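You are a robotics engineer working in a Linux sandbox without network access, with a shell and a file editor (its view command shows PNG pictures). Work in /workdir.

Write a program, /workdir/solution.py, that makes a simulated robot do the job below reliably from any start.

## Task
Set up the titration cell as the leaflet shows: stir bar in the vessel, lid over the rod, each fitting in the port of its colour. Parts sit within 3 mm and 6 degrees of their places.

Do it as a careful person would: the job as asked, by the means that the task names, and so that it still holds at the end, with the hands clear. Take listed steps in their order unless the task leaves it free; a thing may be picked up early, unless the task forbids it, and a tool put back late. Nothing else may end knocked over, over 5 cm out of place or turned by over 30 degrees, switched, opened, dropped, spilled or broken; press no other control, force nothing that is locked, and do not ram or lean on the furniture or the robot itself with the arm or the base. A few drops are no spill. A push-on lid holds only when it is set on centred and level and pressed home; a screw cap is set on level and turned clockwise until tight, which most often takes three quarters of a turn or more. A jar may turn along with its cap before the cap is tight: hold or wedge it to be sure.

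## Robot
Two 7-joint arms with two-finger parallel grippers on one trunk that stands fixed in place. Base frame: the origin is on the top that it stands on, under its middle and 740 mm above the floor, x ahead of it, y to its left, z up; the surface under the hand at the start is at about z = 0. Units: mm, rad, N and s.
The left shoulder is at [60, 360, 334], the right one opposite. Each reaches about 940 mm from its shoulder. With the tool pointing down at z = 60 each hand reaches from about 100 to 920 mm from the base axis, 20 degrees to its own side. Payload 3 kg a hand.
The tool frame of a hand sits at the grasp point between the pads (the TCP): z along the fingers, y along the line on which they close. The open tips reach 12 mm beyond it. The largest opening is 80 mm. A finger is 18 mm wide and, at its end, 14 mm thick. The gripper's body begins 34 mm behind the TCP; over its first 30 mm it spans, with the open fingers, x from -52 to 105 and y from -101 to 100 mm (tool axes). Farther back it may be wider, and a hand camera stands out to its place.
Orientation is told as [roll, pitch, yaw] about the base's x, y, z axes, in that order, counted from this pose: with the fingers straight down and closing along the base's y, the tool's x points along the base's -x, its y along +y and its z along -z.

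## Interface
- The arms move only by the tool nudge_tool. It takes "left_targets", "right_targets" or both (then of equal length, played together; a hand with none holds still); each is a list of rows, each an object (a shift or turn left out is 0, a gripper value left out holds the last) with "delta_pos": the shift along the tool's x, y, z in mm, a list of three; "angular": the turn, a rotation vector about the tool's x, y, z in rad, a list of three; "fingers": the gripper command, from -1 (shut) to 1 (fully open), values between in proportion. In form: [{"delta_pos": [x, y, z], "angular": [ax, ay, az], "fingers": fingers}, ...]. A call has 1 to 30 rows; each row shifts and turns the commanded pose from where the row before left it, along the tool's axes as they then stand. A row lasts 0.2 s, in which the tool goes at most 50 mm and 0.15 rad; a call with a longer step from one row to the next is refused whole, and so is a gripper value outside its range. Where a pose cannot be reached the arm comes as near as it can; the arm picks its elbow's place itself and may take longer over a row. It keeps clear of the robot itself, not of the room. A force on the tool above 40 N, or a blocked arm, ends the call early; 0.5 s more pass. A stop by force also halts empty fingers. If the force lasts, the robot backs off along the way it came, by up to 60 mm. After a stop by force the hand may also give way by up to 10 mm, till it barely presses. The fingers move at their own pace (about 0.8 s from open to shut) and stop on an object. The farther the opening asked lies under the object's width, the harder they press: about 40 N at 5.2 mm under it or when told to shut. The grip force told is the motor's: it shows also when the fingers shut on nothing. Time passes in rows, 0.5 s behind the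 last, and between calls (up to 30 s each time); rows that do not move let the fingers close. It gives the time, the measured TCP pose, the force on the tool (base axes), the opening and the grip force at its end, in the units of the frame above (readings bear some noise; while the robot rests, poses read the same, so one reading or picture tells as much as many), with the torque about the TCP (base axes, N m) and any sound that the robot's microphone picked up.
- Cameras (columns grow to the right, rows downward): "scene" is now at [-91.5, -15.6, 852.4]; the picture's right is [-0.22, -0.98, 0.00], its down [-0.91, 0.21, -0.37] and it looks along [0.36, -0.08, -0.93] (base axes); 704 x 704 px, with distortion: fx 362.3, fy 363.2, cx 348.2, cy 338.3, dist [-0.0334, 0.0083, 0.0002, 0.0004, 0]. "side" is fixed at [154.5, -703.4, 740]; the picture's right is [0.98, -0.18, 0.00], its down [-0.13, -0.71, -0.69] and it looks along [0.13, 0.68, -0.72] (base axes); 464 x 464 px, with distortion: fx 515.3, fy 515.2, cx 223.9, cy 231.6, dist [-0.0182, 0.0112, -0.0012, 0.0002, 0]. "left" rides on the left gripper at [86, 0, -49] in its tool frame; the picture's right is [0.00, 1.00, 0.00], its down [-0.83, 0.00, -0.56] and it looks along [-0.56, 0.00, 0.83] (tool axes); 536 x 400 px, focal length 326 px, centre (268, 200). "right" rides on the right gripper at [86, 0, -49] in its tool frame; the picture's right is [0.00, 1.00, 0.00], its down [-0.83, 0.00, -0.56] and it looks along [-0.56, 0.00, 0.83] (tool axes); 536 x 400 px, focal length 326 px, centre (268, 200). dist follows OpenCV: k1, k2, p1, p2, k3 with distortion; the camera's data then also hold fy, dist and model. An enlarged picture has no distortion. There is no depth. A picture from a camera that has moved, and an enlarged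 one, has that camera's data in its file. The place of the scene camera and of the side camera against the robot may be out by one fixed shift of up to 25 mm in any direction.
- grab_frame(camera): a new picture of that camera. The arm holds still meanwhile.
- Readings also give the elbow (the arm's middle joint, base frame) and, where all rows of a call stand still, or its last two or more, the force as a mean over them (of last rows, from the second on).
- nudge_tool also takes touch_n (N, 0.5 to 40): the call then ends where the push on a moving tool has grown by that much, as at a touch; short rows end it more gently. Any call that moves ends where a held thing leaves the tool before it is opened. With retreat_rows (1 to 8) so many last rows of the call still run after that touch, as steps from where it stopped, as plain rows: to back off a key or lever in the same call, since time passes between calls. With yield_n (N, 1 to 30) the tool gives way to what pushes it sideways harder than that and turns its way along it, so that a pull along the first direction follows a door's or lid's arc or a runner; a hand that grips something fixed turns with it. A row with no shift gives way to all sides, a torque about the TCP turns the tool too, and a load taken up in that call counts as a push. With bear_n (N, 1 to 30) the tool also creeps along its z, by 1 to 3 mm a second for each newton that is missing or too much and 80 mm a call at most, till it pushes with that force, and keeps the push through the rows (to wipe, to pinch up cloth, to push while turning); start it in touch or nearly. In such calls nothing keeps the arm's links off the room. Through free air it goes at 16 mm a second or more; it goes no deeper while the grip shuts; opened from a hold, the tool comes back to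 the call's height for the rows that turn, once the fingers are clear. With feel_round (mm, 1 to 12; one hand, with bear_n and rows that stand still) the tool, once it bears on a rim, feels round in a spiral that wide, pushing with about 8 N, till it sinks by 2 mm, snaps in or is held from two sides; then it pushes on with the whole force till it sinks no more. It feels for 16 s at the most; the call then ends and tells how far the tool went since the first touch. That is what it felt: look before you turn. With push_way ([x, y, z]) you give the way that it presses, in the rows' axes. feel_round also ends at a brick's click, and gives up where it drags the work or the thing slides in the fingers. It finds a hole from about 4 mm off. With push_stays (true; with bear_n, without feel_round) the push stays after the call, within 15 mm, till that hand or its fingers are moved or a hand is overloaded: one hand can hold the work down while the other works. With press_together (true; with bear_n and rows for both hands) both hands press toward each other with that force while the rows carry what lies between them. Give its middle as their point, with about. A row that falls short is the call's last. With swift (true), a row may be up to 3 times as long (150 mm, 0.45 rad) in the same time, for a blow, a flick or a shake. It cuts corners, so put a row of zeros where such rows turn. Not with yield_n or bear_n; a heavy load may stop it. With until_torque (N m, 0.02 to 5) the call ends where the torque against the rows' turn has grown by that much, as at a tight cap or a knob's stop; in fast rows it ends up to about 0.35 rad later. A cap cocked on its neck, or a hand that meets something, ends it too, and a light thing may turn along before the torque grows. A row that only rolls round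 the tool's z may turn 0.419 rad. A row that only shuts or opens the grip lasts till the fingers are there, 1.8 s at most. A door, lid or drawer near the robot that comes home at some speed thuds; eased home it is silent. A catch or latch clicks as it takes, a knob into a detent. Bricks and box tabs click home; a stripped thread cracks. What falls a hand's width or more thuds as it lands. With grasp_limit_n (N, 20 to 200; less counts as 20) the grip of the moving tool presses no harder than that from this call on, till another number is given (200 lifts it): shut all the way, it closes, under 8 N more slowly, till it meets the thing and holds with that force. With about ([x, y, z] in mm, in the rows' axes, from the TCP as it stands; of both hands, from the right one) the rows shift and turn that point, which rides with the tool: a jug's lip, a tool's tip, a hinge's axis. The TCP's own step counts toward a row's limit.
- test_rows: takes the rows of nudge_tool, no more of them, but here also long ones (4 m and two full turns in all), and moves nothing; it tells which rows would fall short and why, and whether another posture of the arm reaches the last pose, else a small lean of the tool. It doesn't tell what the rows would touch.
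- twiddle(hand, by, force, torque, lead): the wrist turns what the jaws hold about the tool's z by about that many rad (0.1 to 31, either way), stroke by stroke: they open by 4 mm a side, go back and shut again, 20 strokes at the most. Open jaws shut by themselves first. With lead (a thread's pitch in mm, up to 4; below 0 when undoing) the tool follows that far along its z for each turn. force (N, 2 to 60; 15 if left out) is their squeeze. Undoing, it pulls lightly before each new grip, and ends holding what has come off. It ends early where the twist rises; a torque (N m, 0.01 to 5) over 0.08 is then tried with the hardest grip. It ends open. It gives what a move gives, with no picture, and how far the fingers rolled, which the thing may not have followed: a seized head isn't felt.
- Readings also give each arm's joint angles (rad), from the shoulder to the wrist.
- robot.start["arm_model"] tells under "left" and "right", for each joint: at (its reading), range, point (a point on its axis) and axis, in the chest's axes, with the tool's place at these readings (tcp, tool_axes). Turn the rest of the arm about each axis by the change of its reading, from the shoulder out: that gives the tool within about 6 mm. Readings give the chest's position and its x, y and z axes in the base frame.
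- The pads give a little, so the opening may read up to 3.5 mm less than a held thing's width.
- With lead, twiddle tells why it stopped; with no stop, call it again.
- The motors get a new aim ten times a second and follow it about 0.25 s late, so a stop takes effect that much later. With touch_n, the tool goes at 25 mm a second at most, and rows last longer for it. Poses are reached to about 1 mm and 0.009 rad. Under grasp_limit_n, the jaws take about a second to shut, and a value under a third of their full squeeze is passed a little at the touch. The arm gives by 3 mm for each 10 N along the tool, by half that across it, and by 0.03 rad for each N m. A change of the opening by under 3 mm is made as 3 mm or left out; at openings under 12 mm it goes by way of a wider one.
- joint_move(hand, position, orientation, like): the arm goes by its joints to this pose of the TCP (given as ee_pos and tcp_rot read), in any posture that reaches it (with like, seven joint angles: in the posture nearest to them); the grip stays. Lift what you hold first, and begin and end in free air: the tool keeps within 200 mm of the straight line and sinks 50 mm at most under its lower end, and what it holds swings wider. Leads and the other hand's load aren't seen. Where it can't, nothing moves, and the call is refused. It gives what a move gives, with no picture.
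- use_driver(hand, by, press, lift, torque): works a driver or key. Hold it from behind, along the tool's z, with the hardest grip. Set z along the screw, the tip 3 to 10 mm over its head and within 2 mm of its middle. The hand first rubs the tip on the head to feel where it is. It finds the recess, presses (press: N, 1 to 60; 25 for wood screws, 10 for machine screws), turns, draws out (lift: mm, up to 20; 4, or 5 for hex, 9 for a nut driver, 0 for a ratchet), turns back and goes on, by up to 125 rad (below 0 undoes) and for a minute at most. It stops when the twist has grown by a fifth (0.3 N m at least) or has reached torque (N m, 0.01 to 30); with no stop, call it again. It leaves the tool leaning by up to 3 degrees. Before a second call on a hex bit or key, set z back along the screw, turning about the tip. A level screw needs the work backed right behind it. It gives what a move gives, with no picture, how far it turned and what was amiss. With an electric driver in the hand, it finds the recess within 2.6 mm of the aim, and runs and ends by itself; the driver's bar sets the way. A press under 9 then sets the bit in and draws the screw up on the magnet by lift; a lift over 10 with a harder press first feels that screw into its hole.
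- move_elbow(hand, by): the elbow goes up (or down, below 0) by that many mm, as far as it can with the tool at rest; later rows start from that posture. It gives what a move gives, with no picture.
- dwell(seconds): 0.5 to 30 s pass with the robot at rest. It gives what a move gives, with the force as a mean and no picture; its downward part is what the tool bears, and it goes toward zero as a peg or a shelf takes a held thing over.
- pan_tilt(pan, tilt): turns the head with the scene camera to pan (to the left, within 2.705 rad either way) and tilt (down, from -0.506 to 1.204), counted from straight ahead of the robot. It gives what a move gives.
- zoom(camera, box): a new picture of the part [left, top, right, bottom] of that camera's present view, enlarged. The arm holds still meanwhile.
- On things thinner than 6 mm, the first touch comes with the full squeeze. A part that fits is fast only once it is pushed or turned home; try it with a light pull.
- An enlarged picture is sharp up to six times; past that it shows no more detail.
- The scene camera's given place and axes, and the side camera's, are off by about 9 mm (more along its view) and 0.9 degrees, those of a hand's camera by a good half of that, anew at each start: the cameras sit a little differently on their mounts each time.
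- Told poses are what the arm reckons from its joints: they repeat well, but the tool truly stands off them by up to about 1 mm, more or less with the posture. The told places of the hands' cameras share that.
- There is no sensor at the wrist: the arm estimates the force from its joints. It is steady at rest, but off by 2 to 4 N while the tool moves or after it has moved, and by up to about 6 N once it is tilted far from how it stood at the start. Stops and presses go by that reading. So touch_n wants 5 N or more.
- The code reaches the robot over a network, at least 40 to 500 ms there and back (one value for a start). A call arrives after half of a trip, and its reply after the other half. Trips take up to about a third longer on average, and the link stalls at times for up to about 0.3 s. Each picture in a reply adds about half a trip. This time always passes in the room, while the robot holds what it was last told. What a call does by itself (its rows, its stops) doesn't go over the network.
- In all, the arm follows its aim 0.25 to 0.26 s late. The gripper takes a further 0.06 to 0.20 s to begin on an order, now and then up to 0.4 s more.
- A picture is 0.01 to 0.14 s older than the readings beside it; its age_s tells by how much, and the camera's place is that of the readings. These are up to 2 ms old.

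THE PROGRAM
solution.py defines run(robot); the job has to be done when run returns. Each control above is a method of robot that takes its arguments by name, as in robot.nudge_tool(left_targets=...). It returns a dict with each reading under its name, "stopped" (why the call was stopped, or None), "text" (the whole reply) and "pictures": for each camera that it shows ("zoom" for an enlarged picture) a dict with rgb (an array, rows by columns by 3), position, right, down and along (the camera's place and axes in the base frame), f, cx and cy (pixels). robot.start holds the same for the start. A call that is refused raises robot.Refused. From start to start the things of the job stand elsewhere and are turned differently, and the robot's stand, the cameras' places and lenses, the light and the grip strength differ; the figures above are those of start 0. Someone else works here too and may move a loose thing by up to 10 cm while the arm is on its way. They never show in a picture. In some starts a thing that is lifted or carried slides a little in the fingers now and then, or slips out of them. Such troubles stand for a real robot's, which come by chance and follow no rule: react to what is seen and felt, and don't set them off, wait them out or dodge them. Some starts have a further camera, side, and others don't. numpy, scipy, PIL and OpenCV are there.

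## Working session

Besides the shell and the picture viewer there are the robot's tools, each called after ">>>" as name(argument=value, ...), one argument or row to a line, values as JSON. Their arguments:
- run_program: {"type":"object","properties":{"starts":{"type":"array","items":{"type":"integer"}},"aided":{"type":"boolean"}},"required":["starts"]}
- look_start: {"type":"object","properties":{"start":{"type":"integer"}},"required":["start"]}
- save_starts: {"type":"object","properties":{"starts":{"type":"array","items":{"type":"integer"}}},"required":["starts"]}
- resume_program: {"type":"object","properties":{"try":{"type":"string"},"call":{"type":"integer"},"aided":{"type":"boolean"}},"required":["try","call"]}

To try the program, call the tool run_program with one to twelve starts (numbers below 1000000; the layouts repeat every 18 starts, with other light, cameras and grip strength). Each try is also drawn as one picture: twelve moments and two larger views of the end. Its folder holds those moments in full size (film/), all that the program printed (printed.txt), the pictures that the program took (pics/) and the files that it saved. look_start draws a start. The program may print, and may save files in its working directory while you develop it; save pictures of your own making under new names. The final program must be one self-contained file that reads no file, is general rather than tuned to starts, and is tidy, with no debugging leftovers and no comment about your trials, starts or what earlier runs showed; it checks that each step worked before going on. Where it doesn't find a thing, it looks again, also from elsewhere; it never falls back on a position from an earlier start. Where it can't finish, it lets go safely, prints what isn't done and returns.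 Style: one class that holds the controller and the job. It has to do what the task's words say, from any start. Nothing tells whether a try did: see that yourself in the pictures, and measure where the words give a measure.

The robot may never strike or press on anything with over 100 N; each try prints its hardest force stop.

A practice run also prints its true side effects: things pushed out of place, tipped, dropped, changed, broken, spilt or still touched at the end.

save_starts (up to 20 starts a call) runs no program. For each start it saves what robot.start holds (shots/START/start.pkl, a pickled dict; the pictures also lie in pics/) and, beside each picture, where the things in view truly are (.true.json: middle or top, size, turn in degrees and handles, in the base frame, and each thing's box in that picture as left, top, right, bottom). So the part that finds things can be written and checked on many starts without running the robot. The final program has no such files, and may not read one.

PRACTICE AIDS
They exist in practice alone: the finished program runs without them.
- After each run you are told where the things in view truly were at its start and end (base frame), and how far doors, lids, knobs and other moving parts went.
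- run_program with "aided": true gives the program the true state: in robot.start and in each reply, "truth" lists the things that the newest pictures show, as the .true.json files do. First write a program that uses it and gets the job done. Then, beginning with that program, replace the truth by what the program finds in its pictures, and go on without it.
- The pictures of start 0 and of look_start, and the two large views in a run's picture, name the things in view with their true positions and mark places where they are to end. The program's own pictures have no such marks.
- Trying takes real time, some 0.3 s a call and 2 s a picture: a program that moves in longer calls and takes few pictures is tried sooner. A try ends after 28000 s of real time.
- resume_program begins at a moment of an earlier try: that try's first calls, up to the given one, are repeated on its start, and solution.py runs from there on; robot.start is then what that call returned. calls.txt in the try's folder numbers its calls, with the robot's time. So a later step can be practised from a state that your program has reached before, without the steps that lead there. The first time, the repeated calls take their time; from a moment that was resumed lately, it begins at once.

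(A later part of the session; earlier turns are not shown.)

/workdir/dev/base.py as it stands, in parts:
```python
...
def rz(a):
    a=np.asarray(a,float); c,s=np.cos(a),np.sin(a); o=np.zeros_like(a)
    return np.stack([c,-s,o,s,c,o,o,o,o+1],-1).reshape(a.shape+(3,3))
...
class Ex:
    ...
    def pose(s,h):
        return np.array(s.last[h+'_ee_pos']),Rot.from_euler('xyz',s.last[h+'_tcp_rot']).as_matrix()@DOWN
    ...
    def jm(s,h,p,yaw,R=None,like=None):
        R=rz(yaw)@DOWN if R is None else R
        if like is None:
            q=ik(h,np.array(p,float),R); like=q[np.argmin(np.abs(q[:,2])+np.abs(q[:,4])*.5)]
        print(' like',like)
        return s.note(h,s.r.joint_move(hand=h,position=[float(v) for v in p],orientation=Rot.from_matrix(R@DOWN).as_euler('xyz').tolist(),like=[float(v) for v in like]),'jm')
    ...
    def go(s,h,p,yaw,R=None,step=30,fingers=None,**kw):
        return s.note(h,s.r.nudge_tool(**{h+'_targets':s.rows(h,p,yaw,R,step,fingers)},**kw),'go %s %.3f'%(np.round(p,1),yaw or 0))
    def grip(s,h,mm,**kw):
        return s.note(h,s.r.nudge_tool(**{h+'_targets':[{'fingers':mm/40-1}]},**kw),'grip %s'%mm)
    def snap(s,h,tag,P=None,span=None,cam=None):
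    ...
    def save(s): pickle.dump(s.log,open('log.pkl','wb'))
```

```bash
cd /workdir; ls; ls dev runs runs/008_start11 runs/008_start11/film; cat dev/base.py; cat dev/e4.py; cat dev/mont.py
```

```text
dev
pics
runs
shots
solution.py
start0
v
dev:
base.py
e1.py
e2.py
e3.py
e4.py
g1.pkl
g1.py
g2.py
geo.py
kin.py
mont.py

runs:
002_start0
004_start0
005_start0
006_start7
007_start4
008_start11

runs/008_start11:
calls.txt
film
film.png
log.pkl
pics
printed.txt
solution.py

runs/008_start11/film:
00_0s.png
01_11s.png
02_29s.png
03_43s.png
04_65s.png
05_77s.png
06_94s.png
07_107s.png
08_128s.png
09_144s.png
10_171s.png
11_189s.png
import numpy as np, pickle, time
from scipy.spatial.transform import Rotation as Rot
np.set_printoptions(precision=3,suppress=True,linewidth=160)
DOWN=np.diag([-1.,1.,-1.])
def rz(a):
    a=np.asarray(a,float); c,s=np.cos(a),np.sin(a); o=np.zeros_like(a)
    return np.stack([c,-s,o,s,c,o,o,o,o+1],-1).reshape(a.shape+(3,3))
def ry(a):
    a=np.asarray(a,float); c,s=np.cos(a),np.sin(a); o=np.zeros_like(a)
    return np.stack([c,o,s,o,o+1,o,-s,o,c],-1).reshape(a.shape+(3,3))
LO=np.array([-2.862,-1.728,-2.862,0.105,-2.862,-0.576,-3.648]);HI=np.array([2.862,1.728,2.862,3.037,2.862,3.124,2.077])
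def ik(hand,p,R,step=0.04):
    s=-1 if hand=='left' else 1; S=np.array([60,-360*s,334.])
    q7=np.arange(LO[6],HI[6],step)
    R6=R@rz(-s*q7); d=p-R6@np.array([-88,0,207.])-S
    a,b=np.hypot(82.5,316),np.hypot(82.5,384)
    c=((d**2).sum(1)-a*a-b*b)/(2*a*b)
    with np.errstate(invalid='ignore'):
        q4=np.arccos(c)+np.arctan2(82.5,316)+np.arctan2(82.5,384)
        v4=ry(-q4)@np.array([82.5,0,316])+np.array([-82.5,0,384]); v6=np.einsum('nji,nj->ni',R6,d)
        t=np.arcsin(-v6[:,1]/v4[:,0])
    out=[]
    for t5 in (t,np.sign(t)*np.pi-t):
        q6=np.arctan2(v4[:,0]*np.cos(t5),v4[:,2])-np.arctan2(v6[:,0],v6[:,2]); q6=(q6+1.5)%(2*np.pi)-1.5
        R3=R6@ry(-q6)@rz(-t5)@ry(-q4)
        for g in (1,-1):
            q2=g*np.arccos(np.clip(R3[:,2,2],-1,1)); q1=np.arctan2(g*R3[:,1,2],g*R3[:,0,2]); q3=np.arctan2(g*R3[:,2,1],-g*R3[:,2,0])
            out.append(np.stack([s*q1,q2,s*q3,q4,s*t5,q6,q7],1))
    q=np.concatenate(out)
    return q[((q>LO+0.02)&(q<HI-0.02)).all(1)]
class Ex:
    def __init__(s,robot):
        s.r=robot; s.last=robot.start; s.log=[]
    def pose(s,h):
        return np.array(s.last[h+'_ee_pos']),Rot.from_euler('xyz',s.last[h+'_tcp_rot']).as_matrix()@DOWN
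    def note(s,h,r,tag):
        s.last=r
        print(tag,'t',r['t'],r[h+'_ee_pos'],r[h+'_tcp_rot'],'F',r[h+'_ft_force'],'open',r[h+'_opening'],r[h+'_grasp_force'],'q',r[h+'_joint angles'],r['stopped'] or '')
        return r
    def jm(s,h,p,yaw,R=None,like=None):
        R=rz(yaw)@DOWN if R is None else R
        if like is None:
            q=ik(h,np.array(p,float),R); like=q[np.argmin(np.abs(q[:,2])+np.abs(q[:,4])*.5)]
        print(' like',like)
        return s.note(h,s.r.joint_move(hand=h,position=[float(v) for v in p],orientation=Rot.from_matrix(R@DOWN).as_euler('xyz').tolist(),like=[float(v) for v in like]),'jm')
    def rows(s,h,p,yaw,R=None,step=30,fingers=None,astep=0.14):
        p0,R0=s.pose(h); R=rz(yaw)@DOWN if R is None else R
        w=Rot.from_matrix(R0.T@R).as_rotvec(); d=np.array(p)-p0
        n=int(max(1,np.ceil(np.linalg.norm(d)/step),np.ceil(np.linalg.norm(w)/astep)))
        rows=[]
        for i in range(n):
            Ri=R0@Rot.from_rotvec(w*i/n).as_matrix()
            rows.append({'delta_pos':(Ri.T@d/n).tolist(),'angular':(w/n).tolist()})
        if fingers is not None: rows[0]['fingers']=fingers
        return rows
    def go(s,h,p,yaw,R=None,step=30,fingers=None,**kw):
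        return s.note(h,s.r.nudge_tool(**{h+'_targets':s.rows(h,p,yaw,R,step,fingers)},**kw),'go %s %.3f'%(np.round(p,1),yaw or 0))
    def grip(s,h,mm,**kw):
        return s.note(h,s.r.nudge_tool(**{h+'_targets':[{'fingers':mm/40-1}]},**kw),'grip %s'%mm)
    def snap(s,h,tag,P=None,span=None,cam=None):
        cam=cam or h
        if P is None: pic=s.r.grab_frame(camera=cam)['pictures'][cam]
        else:
            if cam in('left','right'):
                p,R=s.pose(cam); c=p+R@[86,0,-49]; A=np.array([[0,1,0],[-.827,0,-.562],[-.562,0,.827]])@R.T; f,cx,cy,W,H=325.9,268,200,536,400
            else:
                k=s.r.start['pictures'][cam]; c=k['position'];A=np.array([k['right'],k['down'],k['along']]); f,cx,cy=k['f'],k['cx'],k['cy'];H,W=k['rgb'].shape[:2]
            v=A@(np.array(P)-c); u=v[:2]/v[2]*f+[cx,cy]; hh=min(span/v[2]*f/2,H/2); ww=hh*W/H
            u=np.clip(u,[ww,hh],[W-ww,H-hh])
            pic=s.r.zoom(camera=cam,box=[int(u[0]-ww),int(u[1]-hh),int(u[0]+ww),int(u[1]+hh)])['pictures']['zoom']
        s.log.append(dict(tag=tag,hand=h,cam=cam,pic=pic,read={k:v for k,v in s.last.items() if k not in('pictures','text')}))
    def save(s): pickle.dump(s.log,open('log.pkl','wb'))
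def run(robot):
    e=Ex(robot); L='left'; Rr='right'
    T={t['name']:t for t in robot.start['truth']}
    def tr(n,h):
        r=robot.grab_frame(camera=h); e.log.append(dict(tag=n+' after',hand=h,cam=h,pic=r['pictures'][h],read={k:v for k,v in e.last.items() if k not in('pictures','text')}))
        for t in r['truth']:
            if t['name']==n: print('   TRUTH',n,t['centre'],t['yaw'],t['tilt'],t['foot_top_z'])
    def wrap(h,yaw,p):
        az=np.arctan2(p[1]-(360 if h==L else -360),p[0]-60); mid=az+(-.785 if h==L else .785)
        return (yaw-mid+np.pi)%(2*np.pi)-np.pi+mid
    def at(p,z): return np.array([p[0],p[1],z],float)
    def best(h,yaw,p):
        az=np.arctan2(p[1]-(360 if h==L else -360),p[0]-60); mid=az+(-.785 if h==L else .785)
        return (yaw-mid+np.pi/2)%(np.pi)-np.pi/2+mid
    try:
        sy=np.radians(T['cell stand']['yaw']); S=np.array(T['cell stand']['centre'])+rz(sy)@[0,-12.5,0]; print('ring',S)
        e.go(Rr,[450,-400,400],0)
        V=np.array(T['titration vessel']['centre']); y0=0
        e.jm(L,at(V,300),y0); e.go(L,at(V,130),y0); e.snap(L,'vessel')
        e.go(L,at(V,84),y0,touch_n=8); e.snap(L,'vessel'); e.grip(L,0); e.go(L,at(V,200),y0); tr('titration vessel',L)
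        y1=wrap(L,sy+np.pi/2,S)
        e.jm(L,at(S,200),y1); e.snap(L,'vessel held'); e.go(L,at(S,130),y1); e.snap(L,'vessel held')
        e.go(L,at(S,105),y1,step=5,touch_n=8); e.grip(L,80); e.go(L,at(S,200),y1); tr('titration vessel',L)
        B=np.array(T['long stir bar']['centre']); y0=best(L,np.radians(T['long stir bar']['yaw']),B)
        e.jm(L,at(B,200),y0); e.grip(L,30); e.go(L,at(B,60),y0); e.snap(L,'bar'); e.go(L,at(B,25),y0); e.go(L,at(B,8),y0,step=5,touch_n=6)
        p=e.pose(L)[0]; e.go(L,at(B,p[2]+2),y0); e.grip(L,0); e.go(L,at(B,200),y0); tr('long stir bar',L)
        e.jm(L,at(S,200),y1); e.go(L,at(S,115),y1); e.snap(L,'bar held'); e.go(L,at(S,65),y1,step=5,touch_n=6); tr('long stir bar',L)
        p=e.pose(L)[0]; e.go(L,at(S,p[2]+2),y1); e.grip(L,15); tr('long stir bar',L); e.go(L,at(S,150),y1); tr('long stir bar',L); e.go(L,at(S,200),y1); e.snap(L,'bar in',at(S,30),100)
        ly=np.radians(T['cell lid']['yaw']); K=np.array(T['cell lid']['centre'])+rz(ly)@[0,-15,0]
        for rel in (np.pi/2,-np.pi/2,0,np.pi):
            y0=wrap(L,ly+rel,K); y1=wrap(L,sy+rel,S)
            if abs(y0+.8)<2.3 and abs(y1+1.8)<2.3: break
        e.jm(L,at(K,200),y0); e.grip(L,36); e.go(L,at(K,70),y0); e.snap(L,'lid'); e.go(L,at(K,45),y0); e.go(L,at(K,26),y0,step=5,touch_n=6)
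        p=e.pose(L)[0]; e.go(L,at(K,p[2]+2),y0); e.grip(L,0); e.snap(L,'lid grip'); e.go(L,at(K,220),y0); tr('cell lid',L)
        e.jm(L,at(S,220),y1); e.go(L,at(S,175),y1); tr('cell lid',L); e.go(L,at(S,130),y1,step=5,touch_n=10); tr('cell lid',L)
        e.grip(L,30); e.go(L,at(S,200),y1); tr('cell lid',L)
        e.jm(L,[450,330,400],0)
        hy=np.radians(T['fitting holder']['yaw']) if 'fitting holder' in T else np.radians(T['port stopper']['yaw'])
        for n,gz,a,ln,w in (('electrode sleeve',111.5,90,12,22),('port stopper',132,306,18,15),('dosing tip',132,162,78,15),('temperature probe',134,18,78,15),('drying tube',147,234,18,16),('glass electrode',133,90,85,16)):
            c=np.array(T[n]['centre']); y0=best(Rr,hy,c); P=S+rz(sy+np.radians(a))@[25,0,0]
            y1=best(Rr,sy+np.radians(a)+(0 if n=='electrode sleeve' else np.pi/2),P)
            e.jm(Rr,at(c,230),y0); e.grip(Rr,36); e.go(Rr,at(c,175),y0)
            e.go(Rr,at(c,gz),y0,step=15,touch_n=8); e.grip(Rr,0)
            e.go(Rr,at(c,gz+60+ln),y0); tr(n,Rr)
            z=gz-98+121+(12 if n=='glass electrode' else 0)
            e.jm(Rr,at(P,z+ln+65),y1); e.go(Rr,at(P,z+ln+12),y1); tr(n,Rr)
            e.go(Rr,at(P,z-3),y1,step=10,touch_n=10); tr(n,Rr)
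            e.grip(Rr,w+8); e.go(Rr,at(P,230),y1); tr(n,Rr)
        e.go(Rr,[450,-300,350],y1)
        e.snap(Rr,'end',at(S,100),260,cam='scene'); e.snap(Rr,'end',at(S,100),220,cam='side')
    finally: e.save()
import sys,pickle,cv2,numpy as np
def mont(ims,cols,out,w=536,h=400):
    T=[]
    for im in ims:
        s=min(w/im.shape[1],h/im.shape[0]); im=cv2.resize(im,None,fx=s,fy=s,interpolation=cv2.INTER_AREA if s<1 else cv2.INTER_CUBIC)
        t=np.zeros((h,w,3),np.uint8); t[:im.shape[0],:im.shape[1]]=im[:h,:w]; T.append(t)
    while len(T)%cols: T.append(np.zeros((h,w,3),np.uint8))
    cv2.imwrite(out,np.vstack([np.hstack(T[i:i+cols]) for i in range(0,len(T),cols)]))
if __name__=='__main__':
    L=pickle.load(open(sys.argv[1]+'/log.pkl','rb'))
    idx=eval(sys.argv[2]) if len(sys.argv)>2 else range(len(L))
    ims=[]
    for i in idx:
        im=L[i]['pic']['rgb'][...,::-1].copy(); cv2.putText(im,f"{i} {L[i]['tag']}",(5,20),0,.6,(0,255,255),2); ims.append(im)
    mont(ims,int(sys.argv[3]) if len(sys.argv)>3 else 3,'/workdir/v/a.png')
```

```bash
cd /workdir; head -c 6000 runs/008_start11/printed.txt; echo; head -60 runs/008_start11/calls.txt | cut -c1-220
```

```text
ring [234.773  59.401  70.   ]
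go [ 450 -400  400] 0.000 t 1.6 [449.1, -400.2, 399.8] [0.0, -0.003, 0.0] F [0.8, 1.7, 0.0] open 79.9 0.0 q [-0.021, -0.529, -0.07, 2.417, -0.037, 1.25, -0.072] 
 like [ 0.633 -0.272  0.051  2.456  0.017  0.958  0.672]
jm t 3.5 [403.7, 79.3, 300.1] [0.0, -0.002, 0.002] F [0.3, -1.4, -0.7] open 79.9 0.0 q [0.639, -0.274, 0.045, 2.459, 0.014, 0.955, 0.675] 
go [404.  79. 130.] 0.000 t 5.3 [403.7, 78.3, 130.3] [0.0, 0.0, 0.002] F [0.7, 0.2, 0.3] open 79.9 0.1 q [0.62, 0.084, 0.066, 2.587, -0.012, 0.471, 0.696] 
go [404.  79.  84.] 0.000 t 8.0 [404.0, 78.7, 82.8] [0.0, 0.0, 0.0] F [-0.6, -1.6, -1.7] open 79.9 0.1 q [0.621, 0.223, 0.058, 2.578, -0.038, 0.342, 0.712] 
grip 0 t 9.7 [404.0, 78.8, 83.0] [0.0, 0.0, 0.0] F [-0.6, -1.3, -1.6] open 70.8 32.4 q [0.62, 0.222, 0.058, 2.578, -0.037, 0.342, 0.71] 
go [404.  79. 200.] 0.000 t 11.3 [404.4, 80.0, 199.8] [0.0, 0.0, 0.0] F [0.1, -1.1, -2.9] open 70.8 32.2 q [0.606, -0.094, 0.079, 2.564, 0.012, 0.672, 0.674] 
   TRUTH titration vessel [405.0, 80.0, 160.0] -171.0 0 [117.0, 202.0]
 like [ 1.081 -0.386 -0.042  2.861 -0.026  0.667  1.272]
jm t 13.1 [234.7, 58.8, 201.5] [-0.003, -0.012, 0.202] F [4.0, -1.1, 1.1] open 70.6 31.0 q [1.042, -0.393, 0.007, 2.862, -0.01, 0.663, 1.26] 
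go [234.8  59.4 130. ] 0.209 t 14.6 [233.7, 56.4, 163.7] [-0.002, -0.033, 0.22] F [-2.6, 0.6, 4.3] open 70.3 31.2 q [1.019, -0.271, 0.042, 2.885, -0.042, 0.515, 1.316] stopped in row 3 (left hand): the force on the tool passed its limit at 42 N (the readings are from after the stop); the commanded pose is now the measured one
go [234.8  59.4 105. ] 0.209 t 15.9 [233.4, 56.2, 163.6] [0.002, -0.035, 0.218] F [-2.4, 0.9, -0.6] open 70.3 31.3 q [1.016, -0.269, 0.047, 2.883, -0.042, 0.518, 1.318] stopped in row 2 (left hand): the force on the tool changed by as much as was asked; the commanded pose now lies on the row's line, as far along as the tool got
grip 80 t 17.1 [234.6, 56.3, 164.1] [0.002, -0.037, 0.218] F [-1.4, 0.4, -1.1] open 79.9 0.0 q [1.012, -0.269, 0.047, 2.882, -0.045, 0.518, 1.318] 
go [234.8  59.4 200. ] 0.209 t 18.1 [234.6, 60.3, 199.9] [-0.007, 0.007, 0.204] F [-0.7, 0.6, -1.6] open 79.9 0.0 q [1.033, -0.389, 0.009, 2.866, 0.019, 0.661, 1.23] 
   TRUTH titration vessel [238.0, 59.0, 77.0] 18.0 159 [22.0, 131.0]
 like [ 0.466 -0.211 -0.063  2.694 -0.022  0.658 -1.568]
jm t 22.9 [430.0, 201.4, 200.1] [0.0, -0.005, -1.985] F [0.3, 0.2, -1.7] open 79.9 0.1 q [0.489, -0.213, -0.089, 2.695, -0.023, 0.658, -1.566] 
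grip 30 t 24.3 [429.9, 201.4, 200.0] [0.0, -0.003, -1.993] F [0.2, 0.3, -1.5] open 30.2 0.0 q [0.489, -0.213, -0.089, 2.695, -0.024, 0.658, -1.573] 
go [430. 201.  60.] -1.990 t 25.9 [430.2, 200.7, 59.5] [0.0, 0.007, -1.985] F [0.9, 0.0, -3.7] open 30.2 0.0 q [0.485, 0.225, -0.066, 2.697, 0.038, 0.22, -1.602] 
go [430. 201.  25.] -1.990 t 27.1 [429.8, 201.0, 25.1] [-0.002, -0.005, -1.991] F [-0.1, -2.6, 0.2] open 30.2 0.0 q [0.433, 0.347, -0.014, 2.669, 0.077, 0.129, -1.648] 
go [430. 201.   8.] -1.990 t 28.8 [431.1, 200.4, 12.4] [0.003, 0.0, -1.993] F [-0.5, 0.4, -0.8] open 30.2 0.0 q [0.436, 0.396, -0.014, 2.655, 0.072, 0.089, -1.641] stopped in row 4 (left hand): the force on the tool changed by as much as was asked; the commanded pose now lies on the row's line, as far along as the tool got
go [430.  201.   14.4] -1.990 t 29.6 [429.0, 202.1, 14.4] [0.003, -0.001, -1.983] F [-0.9, 0.0, -3.2] open 30.2 0.1 q [0.436, 0.386, -0.016, 2.663, 0.075, 0.089, -1.635] 
grip 0 t 30.8 [429.1, 202.0, 14.4] [0.004, -0.002, -1.984] F [-1.0, 0.1, -3.3] open 8.9 32.1 q [0.436, 0.386, -0.016, 2.663, 0.075, 0.089, -1.635] 
go [430. 201. 200.] -1.990 t 32.9 [430.9, 200.4, 200.2] [-0.003, 0.003, -1.993] F [0.6, -1.8, -1.9] open 8.9 32.4 q [0.457, -0.208, -0.052, 2.688, -0.023, 0.665, -1.569] 
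   TRUTH long stir bar [431.0, 200.0, 191.0] -114.0 1 [186.0, 196.0]
 like [ 1.081 -0.386 -0.042  2.861 -0.026  0.667  1.272]
jm t 37.7 [234.3, 59.9, 200.2] [0.004, 0.005, 0.207] F [1.2, -0.7, -1.9] open 8.9 32.0 q [1.044, -0.386, 0.0, 2.859, 0.007, 0.674, 1.246] 
go [234.8  59.4 115. ] 0.209 t 39.0 [236.7, 59.0, 137.7] [0.008, 0.0, 0.207] F [-0.1, -2.2, -1.7] open 8.9 32.0 q [1.026, -0.173, 0.016, 2.882, 0.002, 0.442, 1.248] stopped in row 3 (left hand): the force on the tool passed its limit at 40 N (the readings are from after the stop); the commanded pose is now the measured one
go [234.8  59.4  65. ] 0.209 t 40.8 [236.7, 58.9, 123.7] [0.008, 0.0, 0.207] F [-1.0, -1.5, -0.2] open 8.9 32.5 q [1.021, -0.12, 0.021, 2.882, 0.0, 0.389, 1.25] stopped in row 5 (left hand): the force on the tool changed by as much as was asked; the commanded pose now lies on the row's line, as far along as the tool got
   TRUTH long stir bar [237.0, 59.0, 115.0] 12.0 4 [109.0, 121.0]
go [234.8  59.4 125.7] 0.209 t 41.9 [234.2, 59.3, 125.8] [0.0, 0.002, 0.208] F [0.1, -1.3, -1.2] open 8.9 32.2 q [1.026, -0.134, 0.021, 2.892, 0.012, 0.382, 1.244] 
grip 15 t 42.9 [234.1, 59.3, 125.7] [0.0, 0.002, 0.208] F [0.1, -1.1, -1.1] open 14.9 0.0 q [1.026, -0.133, 0.021, 2.892, 0.012, 0.382, 1.244] 
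   TRUTH long stir bar [236.0, 59.0, 114.0] 12.0 0 [109.0, 119.0]
go [234.8  59.4 150. ] 0.209 t 43.9 [234.7, 59.5, 150.3] [-0.004, 0.0, 0.215] F [0.3, -0.8, -0.7] open 14.9 0.1 q [1.021, -0.227, 0.026, 2.89, 0.016, 0.473, 1.248] 
   TRUTH long stir bar [236.0, 59.0, 114.0] 12.0 0 [109.0, 119.0]
go [234.8  59.4 200. ] 0.209 t 45.1 [235.2, 60.2, 199.8] [-0.003, 0.0, 0.208] F [-0.5, 0.1, -1.9] open 14.9 0.0 q [1.016, -0.389, 0.03, 2.864, 0.021, 0.663, 1.234] 
 like [-0.074 -0.443  0.017  2.909  0.012  0.676 -1.848]
jm t 50.3 [390.8, 379.7, 199.7] [0.002, 0.0, -1.779] F [0.1, -1.2, -1.5] open 14.9 0.1 q [-0.052, -0.443, -0.009, 2.911, -0.005, 0.674, -1.834] 
grip 36 t 51.5 [390.8, 379.7, 199.6] [0.002, 0.002, -1.779] F [0.2, -1.3, -1.4] open 35.8 0.0 q [-0.052, -0.443, -0.007, 2.911, -0.007, 0.674, -1.834] 
go [391.1 379.7  70. ] -1.780 t 53.1 [391.3, 379.3, 69.8] [-0.002, 0.0, -1.778] F [0.7, -0
1 1.6 s nudge_tool
2 3.5 s joint_move
3 5.3 s nudge_tool
4 5.4 s grab_frame
5 8.0 s nudge_tool
6 8.1 s grab_frame
7 9.7 s nudge_tool
8 11.3 s nudge_tool
9 11.4 s grab_frame
10 13.1 s joint_move
11 13.2 s grab_frame
12 14.6 s nudge_tool
13 14.7 s grab_frame
14 15.9 s nudge_tool
15 17.1 s nudge_tool
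16 18.1 s nudge_tool
17 18.3 s grab_frame
18 22.9 s joint_move
19 24.3 s nudge_tool
20 25.9 s nudge_tool
21 26.1 s grab_frame
22 27.1 s nudge_tool
23 28.8 s nudge_tool
24 29.6 s nudge_tool
25 30.8 s nudge_tool
26 32.9 s nudge_tool
27 33.0 s grab_frame
28 37.7 s joint_move
29 39.0 s nudge_tool
30 39.2 s grab_frame
31 40.8 s nudge_tool
32 41.0 s grab_frame
33 41.9 s nudge_tool
34 42.9 s nudge_tool
35 43.0 s grab_frame
36 43.9 s nudge_tool
37 44.0 s grab_frame
38 45.1 s nudge_tool
39 45.3 s zoom
40 50.3 s joint_move
41 51.5 s nudge_tool
42 53.1 s nudge_tool
43 53.2 s grab_frame
44 54.1 s nudge_tool
45 55.9 s nudge_tool
46 56.7 s nudge_tool
47 58.0 s nudge_tool
48 58.1 s grab_frame
49 60.2 s nudge_tool
50 60.3 s grab_frame
51 65.3 s joint_move
52 66.4 s nudge_tool
53 66.5 s grab_frame
54 69.5 s nudge_tool
55 69.6 s grab_frame
56 71.0 s nudge_tool
57 72.3 s nudge_tool
58 72.5 s grab_frame
59 74.9 s joint_move
60 77.3 s joint_move
```

```bash
cd /workdir; python3 dev/mont.py runs/008_start11 '[0,1,2,3,4,5]' 3
```

```text
(no output)
```

View /workdir/v/a.png

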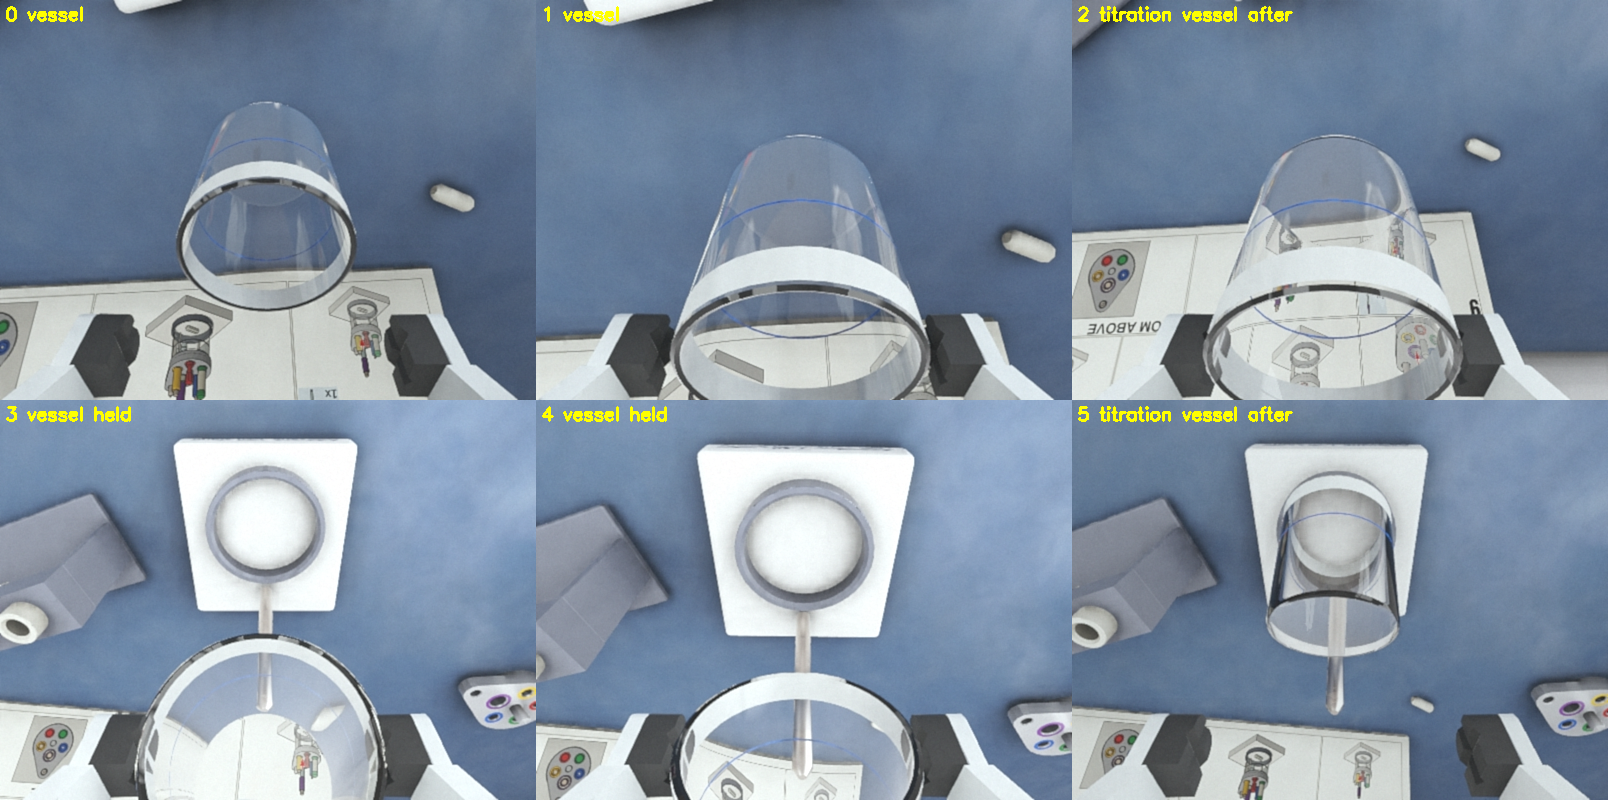

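View /workdir/runs/008_start11/film.png

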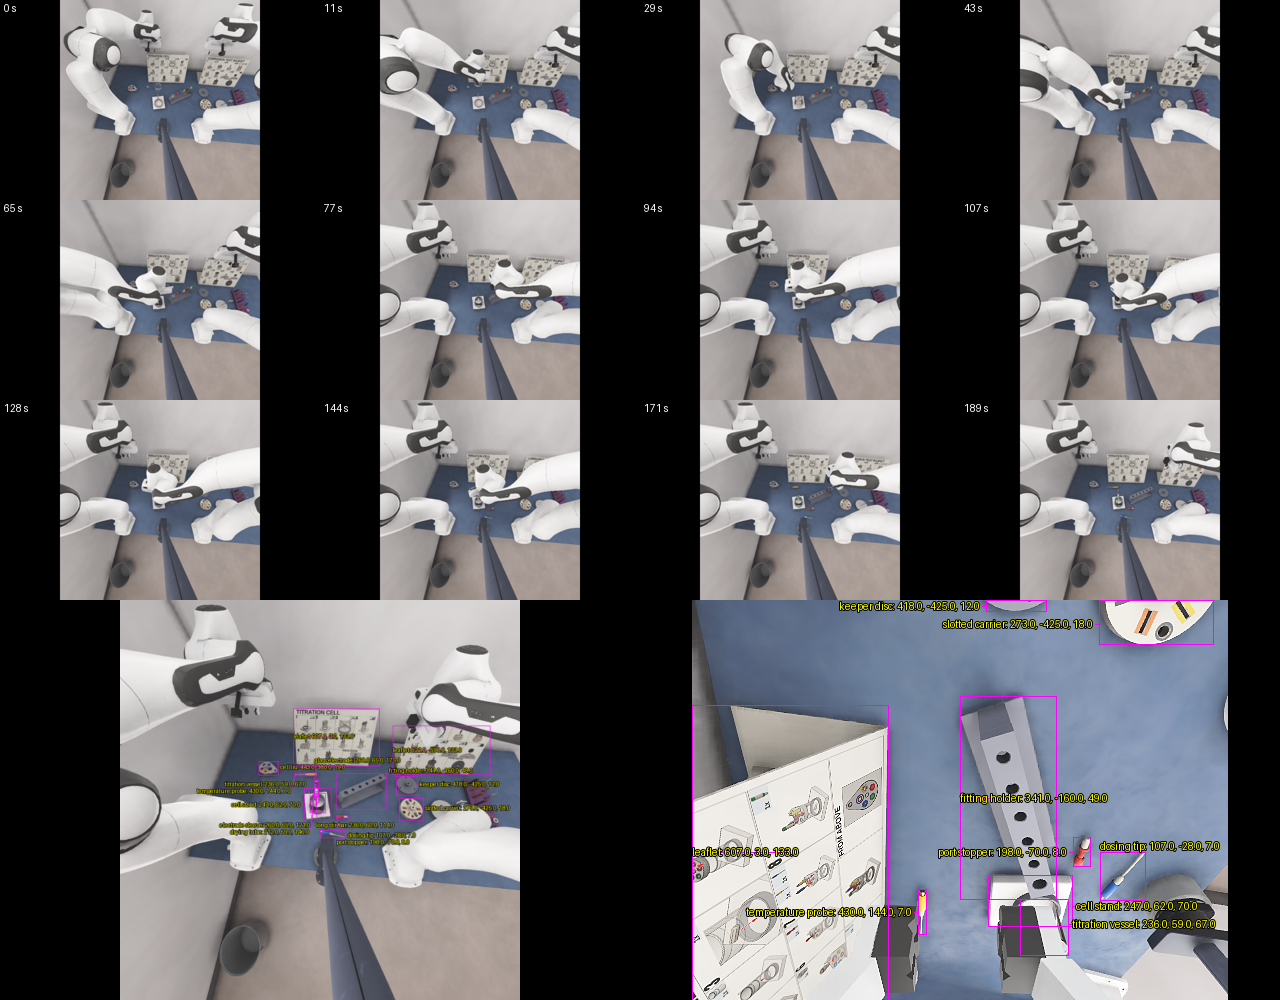

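```bash
cd /workdir; cat > dev/e5.py <<'EOF'
def run(robot):
    e=Ex(robot); L='left'; Rr='right'
    T={t['name']:t for t in robot.start['truth']}
    def tr(n,h,say=True):
        r=robot.grab_frame(camera=h); e.log.append(dict(tag=n,hand=h,cam=h,pic=r['pictures'][h],truth=r['truth'],read={k:v for k,v in e.last.items() if k not in('pictures','text')}))
        for t in r['truth']:
            T[t['name']]=t
            if t['name']==n and say: print('   TRUTH',len(e.log)-1,n,t['centre'],t['yaw'],t['tilt'],t['foot_top_z'])
    def wrap(h,yaw,p):
        az=np.arctan2(p[1]-(360 if h==L else -360),p[0]-60); mid=az+(-.785 if h==L else .785)
        return (yaw-mid+np.pi)%(2*np.pi)-np.pi+mid
    def at(p,z): return np.array([p[0],p[1],z],float)
    def best(h,yaw,p):
        az=np.arctan2(p[1]-(360 if h==L else -360),p[0]-60); mid=az+(-.785 if h==L else .785)
        return (yaw-mid+np.pi/2)%(np.pi)-np.pi/2+mid
    def note(h,r,tag):
        e.last=r
        print(tag,r[h+'_ee_pos'],r[h+'_tcp_rot'],'F',r[h+'_ft_force'],r[h+'_opening'],(r['stopped'] or '')[:90]); return r
    e.note=note
    try:
        sy=np.radians(T['cell stand']['yaw']); S=np.array(T['cell stand']['centre'])+rz(sy)@[0,-12.5,0]; print('ring',S)
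        e.go(Rr,[450,-400,400],0)
        V=np.array(T['titration vessel']['centre']); y0=0
        e.jm(L,at(V,300),y0); e.go(L,at(V,130),y0); tr('titration vessel',L); V=np.array(T['titration vessel']['centre']); e.go(L,at(V,130),y0)
        e.go(L,at(V,70),y0,touch_n=8); e.grip(L,0); tr('titration vessel',L); e.go(L,at(V,260),y0); tr('titration vessel',L)
        y1=wrap(L,sy+np.pi/2,S)
        e.jm(L,at(S,260),y1); tr('titration vessel',L); e.go(L,at(S,130),y1); tr('titration vessel',L)
        e.go(L,at(S,90),y1,step=5,touch_n=8); tr('titration vessel',L); e.grip(L,80); e.go(L,at(S,200),y1); tr('titration vessel',L)
        B=np.array(T['long stir bar']['centre']); y0=best(L,np.radians(T['long stir bar']['yaw']),B)
        e.jm(L,at(B,200),y0); e.grip(L,30); tr('long stir bar',L); B=np.array(T['long stir bar']['centre']); e.go(L,at(B,60),y0); e.go(L,at(B,25),y0); e.go(L,at(B,8),y0,step=5,touch_n=6)
        p=e.pose(L)[0]; e.go(L,at(B,p[2]+1.5),y0); e.grip(L,0); tr('long stir bar',L); e.go(L,at(B,200),y0); tr('long stir bar',L)
        e.jm(L,at(S,200),y1); e.go(L,at(S,125),y1); tr('long stir bar',L); e.go(L,at(S,35),y1,step=5,touch_n=6); tr('long stir bar',L)
        p=e.pose(L)[0]; e.go(L,at(S,p[2]+2),y1); e.grip(L,15); tr('long stir bar',L); e.go(L,at(S,150),y1); tr('long stir bar',L); e.go(L,at(S,200),y1); e.snap(L,'bar in',at(S,30),100)
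        def lid():
            ly=np.radians(T['cell lid']['yaw']); return ly,np.array(T['cell lid']['centre'])+rz(ly)@[0,-15,0]
        ly,K=lid()
        for rel in (np.pi/2,-np.pi/2,0,np.pi):
            y0=wrap(L,ly+rel,K); y1=wrap(L,sy+rel,S)
            if abs(y0+.8)<2.3 and abs(y1+1.8)<2.3: break
        e.jm(L,at(K,200),y0); e.grip(L,36); tr('cell lid',L); ly,K=lid(); y0=wrap(L,ly+rel,K); e.go(L,at(K,70),y0); tr('cell lid',L); ly,K=lid(); e.go(L,at(K,45),y0); e.go(L,at(K,26),y0,step=5,touch_n=6)
        p=e.pose(L)[0]; e.go(L,at(K,p[2]+2),y0); e.grip(L,0); tr('cell lid',L); e.go(L,at(K,220),y0); tr('cell lid',L)
        e.jm(L,at(S,220),y1); e.go(L,at(S,180),y1); tr('cell lid',L); e.go(L,at(S,125),y1,step=5,touch_n=10); tr('cell lid',L)
        e.grip(L,30); e.go(L,at(S,200),y1); tr('cell lid',L)
        e.jm(L,[450,330,400],0)
        hy=np.radians(T['fitting holder']['yaw'])
        for n,gz,a,ln,w in (('electrode sleeve',111.5,90,12,22),('port stopper',132,306,18,15),('temperature probe',134,18,78,15),('dosing tip',132,162,78,15),('drying tube',147,234,18,16),('glass electrode',133,90,85,16)):
            c=np.array(T[n]['centre']); y0=best(Rr,hy,c); P=S+rz(sy+np.radians(a))@[25,0,0]
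            y1=best(Rr,sy+np.radians(a)+(0 if n=='electrode sleeve' else np.pi/2),P)
            e.jm(Rr,at(c,250),y0); e.grip(Rr,36); tr(n,Rr); c=np.array(T[n]['centre']); e.go(Rr,at(c,175),y0)
            e.go(Rr,at(c,gz),y0,step=15,touch_n=8); e.grip(Rr,0)
            e.go(Rr,at(c,gz+100+ln),y0); tr(n,Rr)
            z=gz-98+121+(12 if n=='glass electrode' else 0)
            e.jm(Rr,at(P,z+ln+75),y1); e.go(Rr,at(P,z+ln+12),y1); tr(n,Rr)
            e.go(Rr,at(P,z-5),y1,step=10,touch_n=10); tr(n,Rr)
            p=e.pose(Rr)[0]; e.go(Rr,at(P,p[2]-9),y1,step=3,touch_n=20); tr(n,Rr)
            e.grip(Rr,w+8); e.go(Rr,at(P,250),y1); tr(n,Rr)
        e.go(Rr,[450,-300,350],y1)
        e.snap(Rr,'end',at(S,100),260,cam='scene'); e.snap(Rr,'end',at(S,100),220,cam='side')
    finally: e.save()
EOF
sed -i "s/        print(' like',like)\n//" dev/base.py; python3 - <<'EOF'
s=open('/workdir/dev/base.py').read().replace("        print(' like',like)\n","")
open('/workdir/dev/base.py','w').write(s)
EOF
cat dev/base.py dev/e5.py > solution.py
```

```text
(no output)
```

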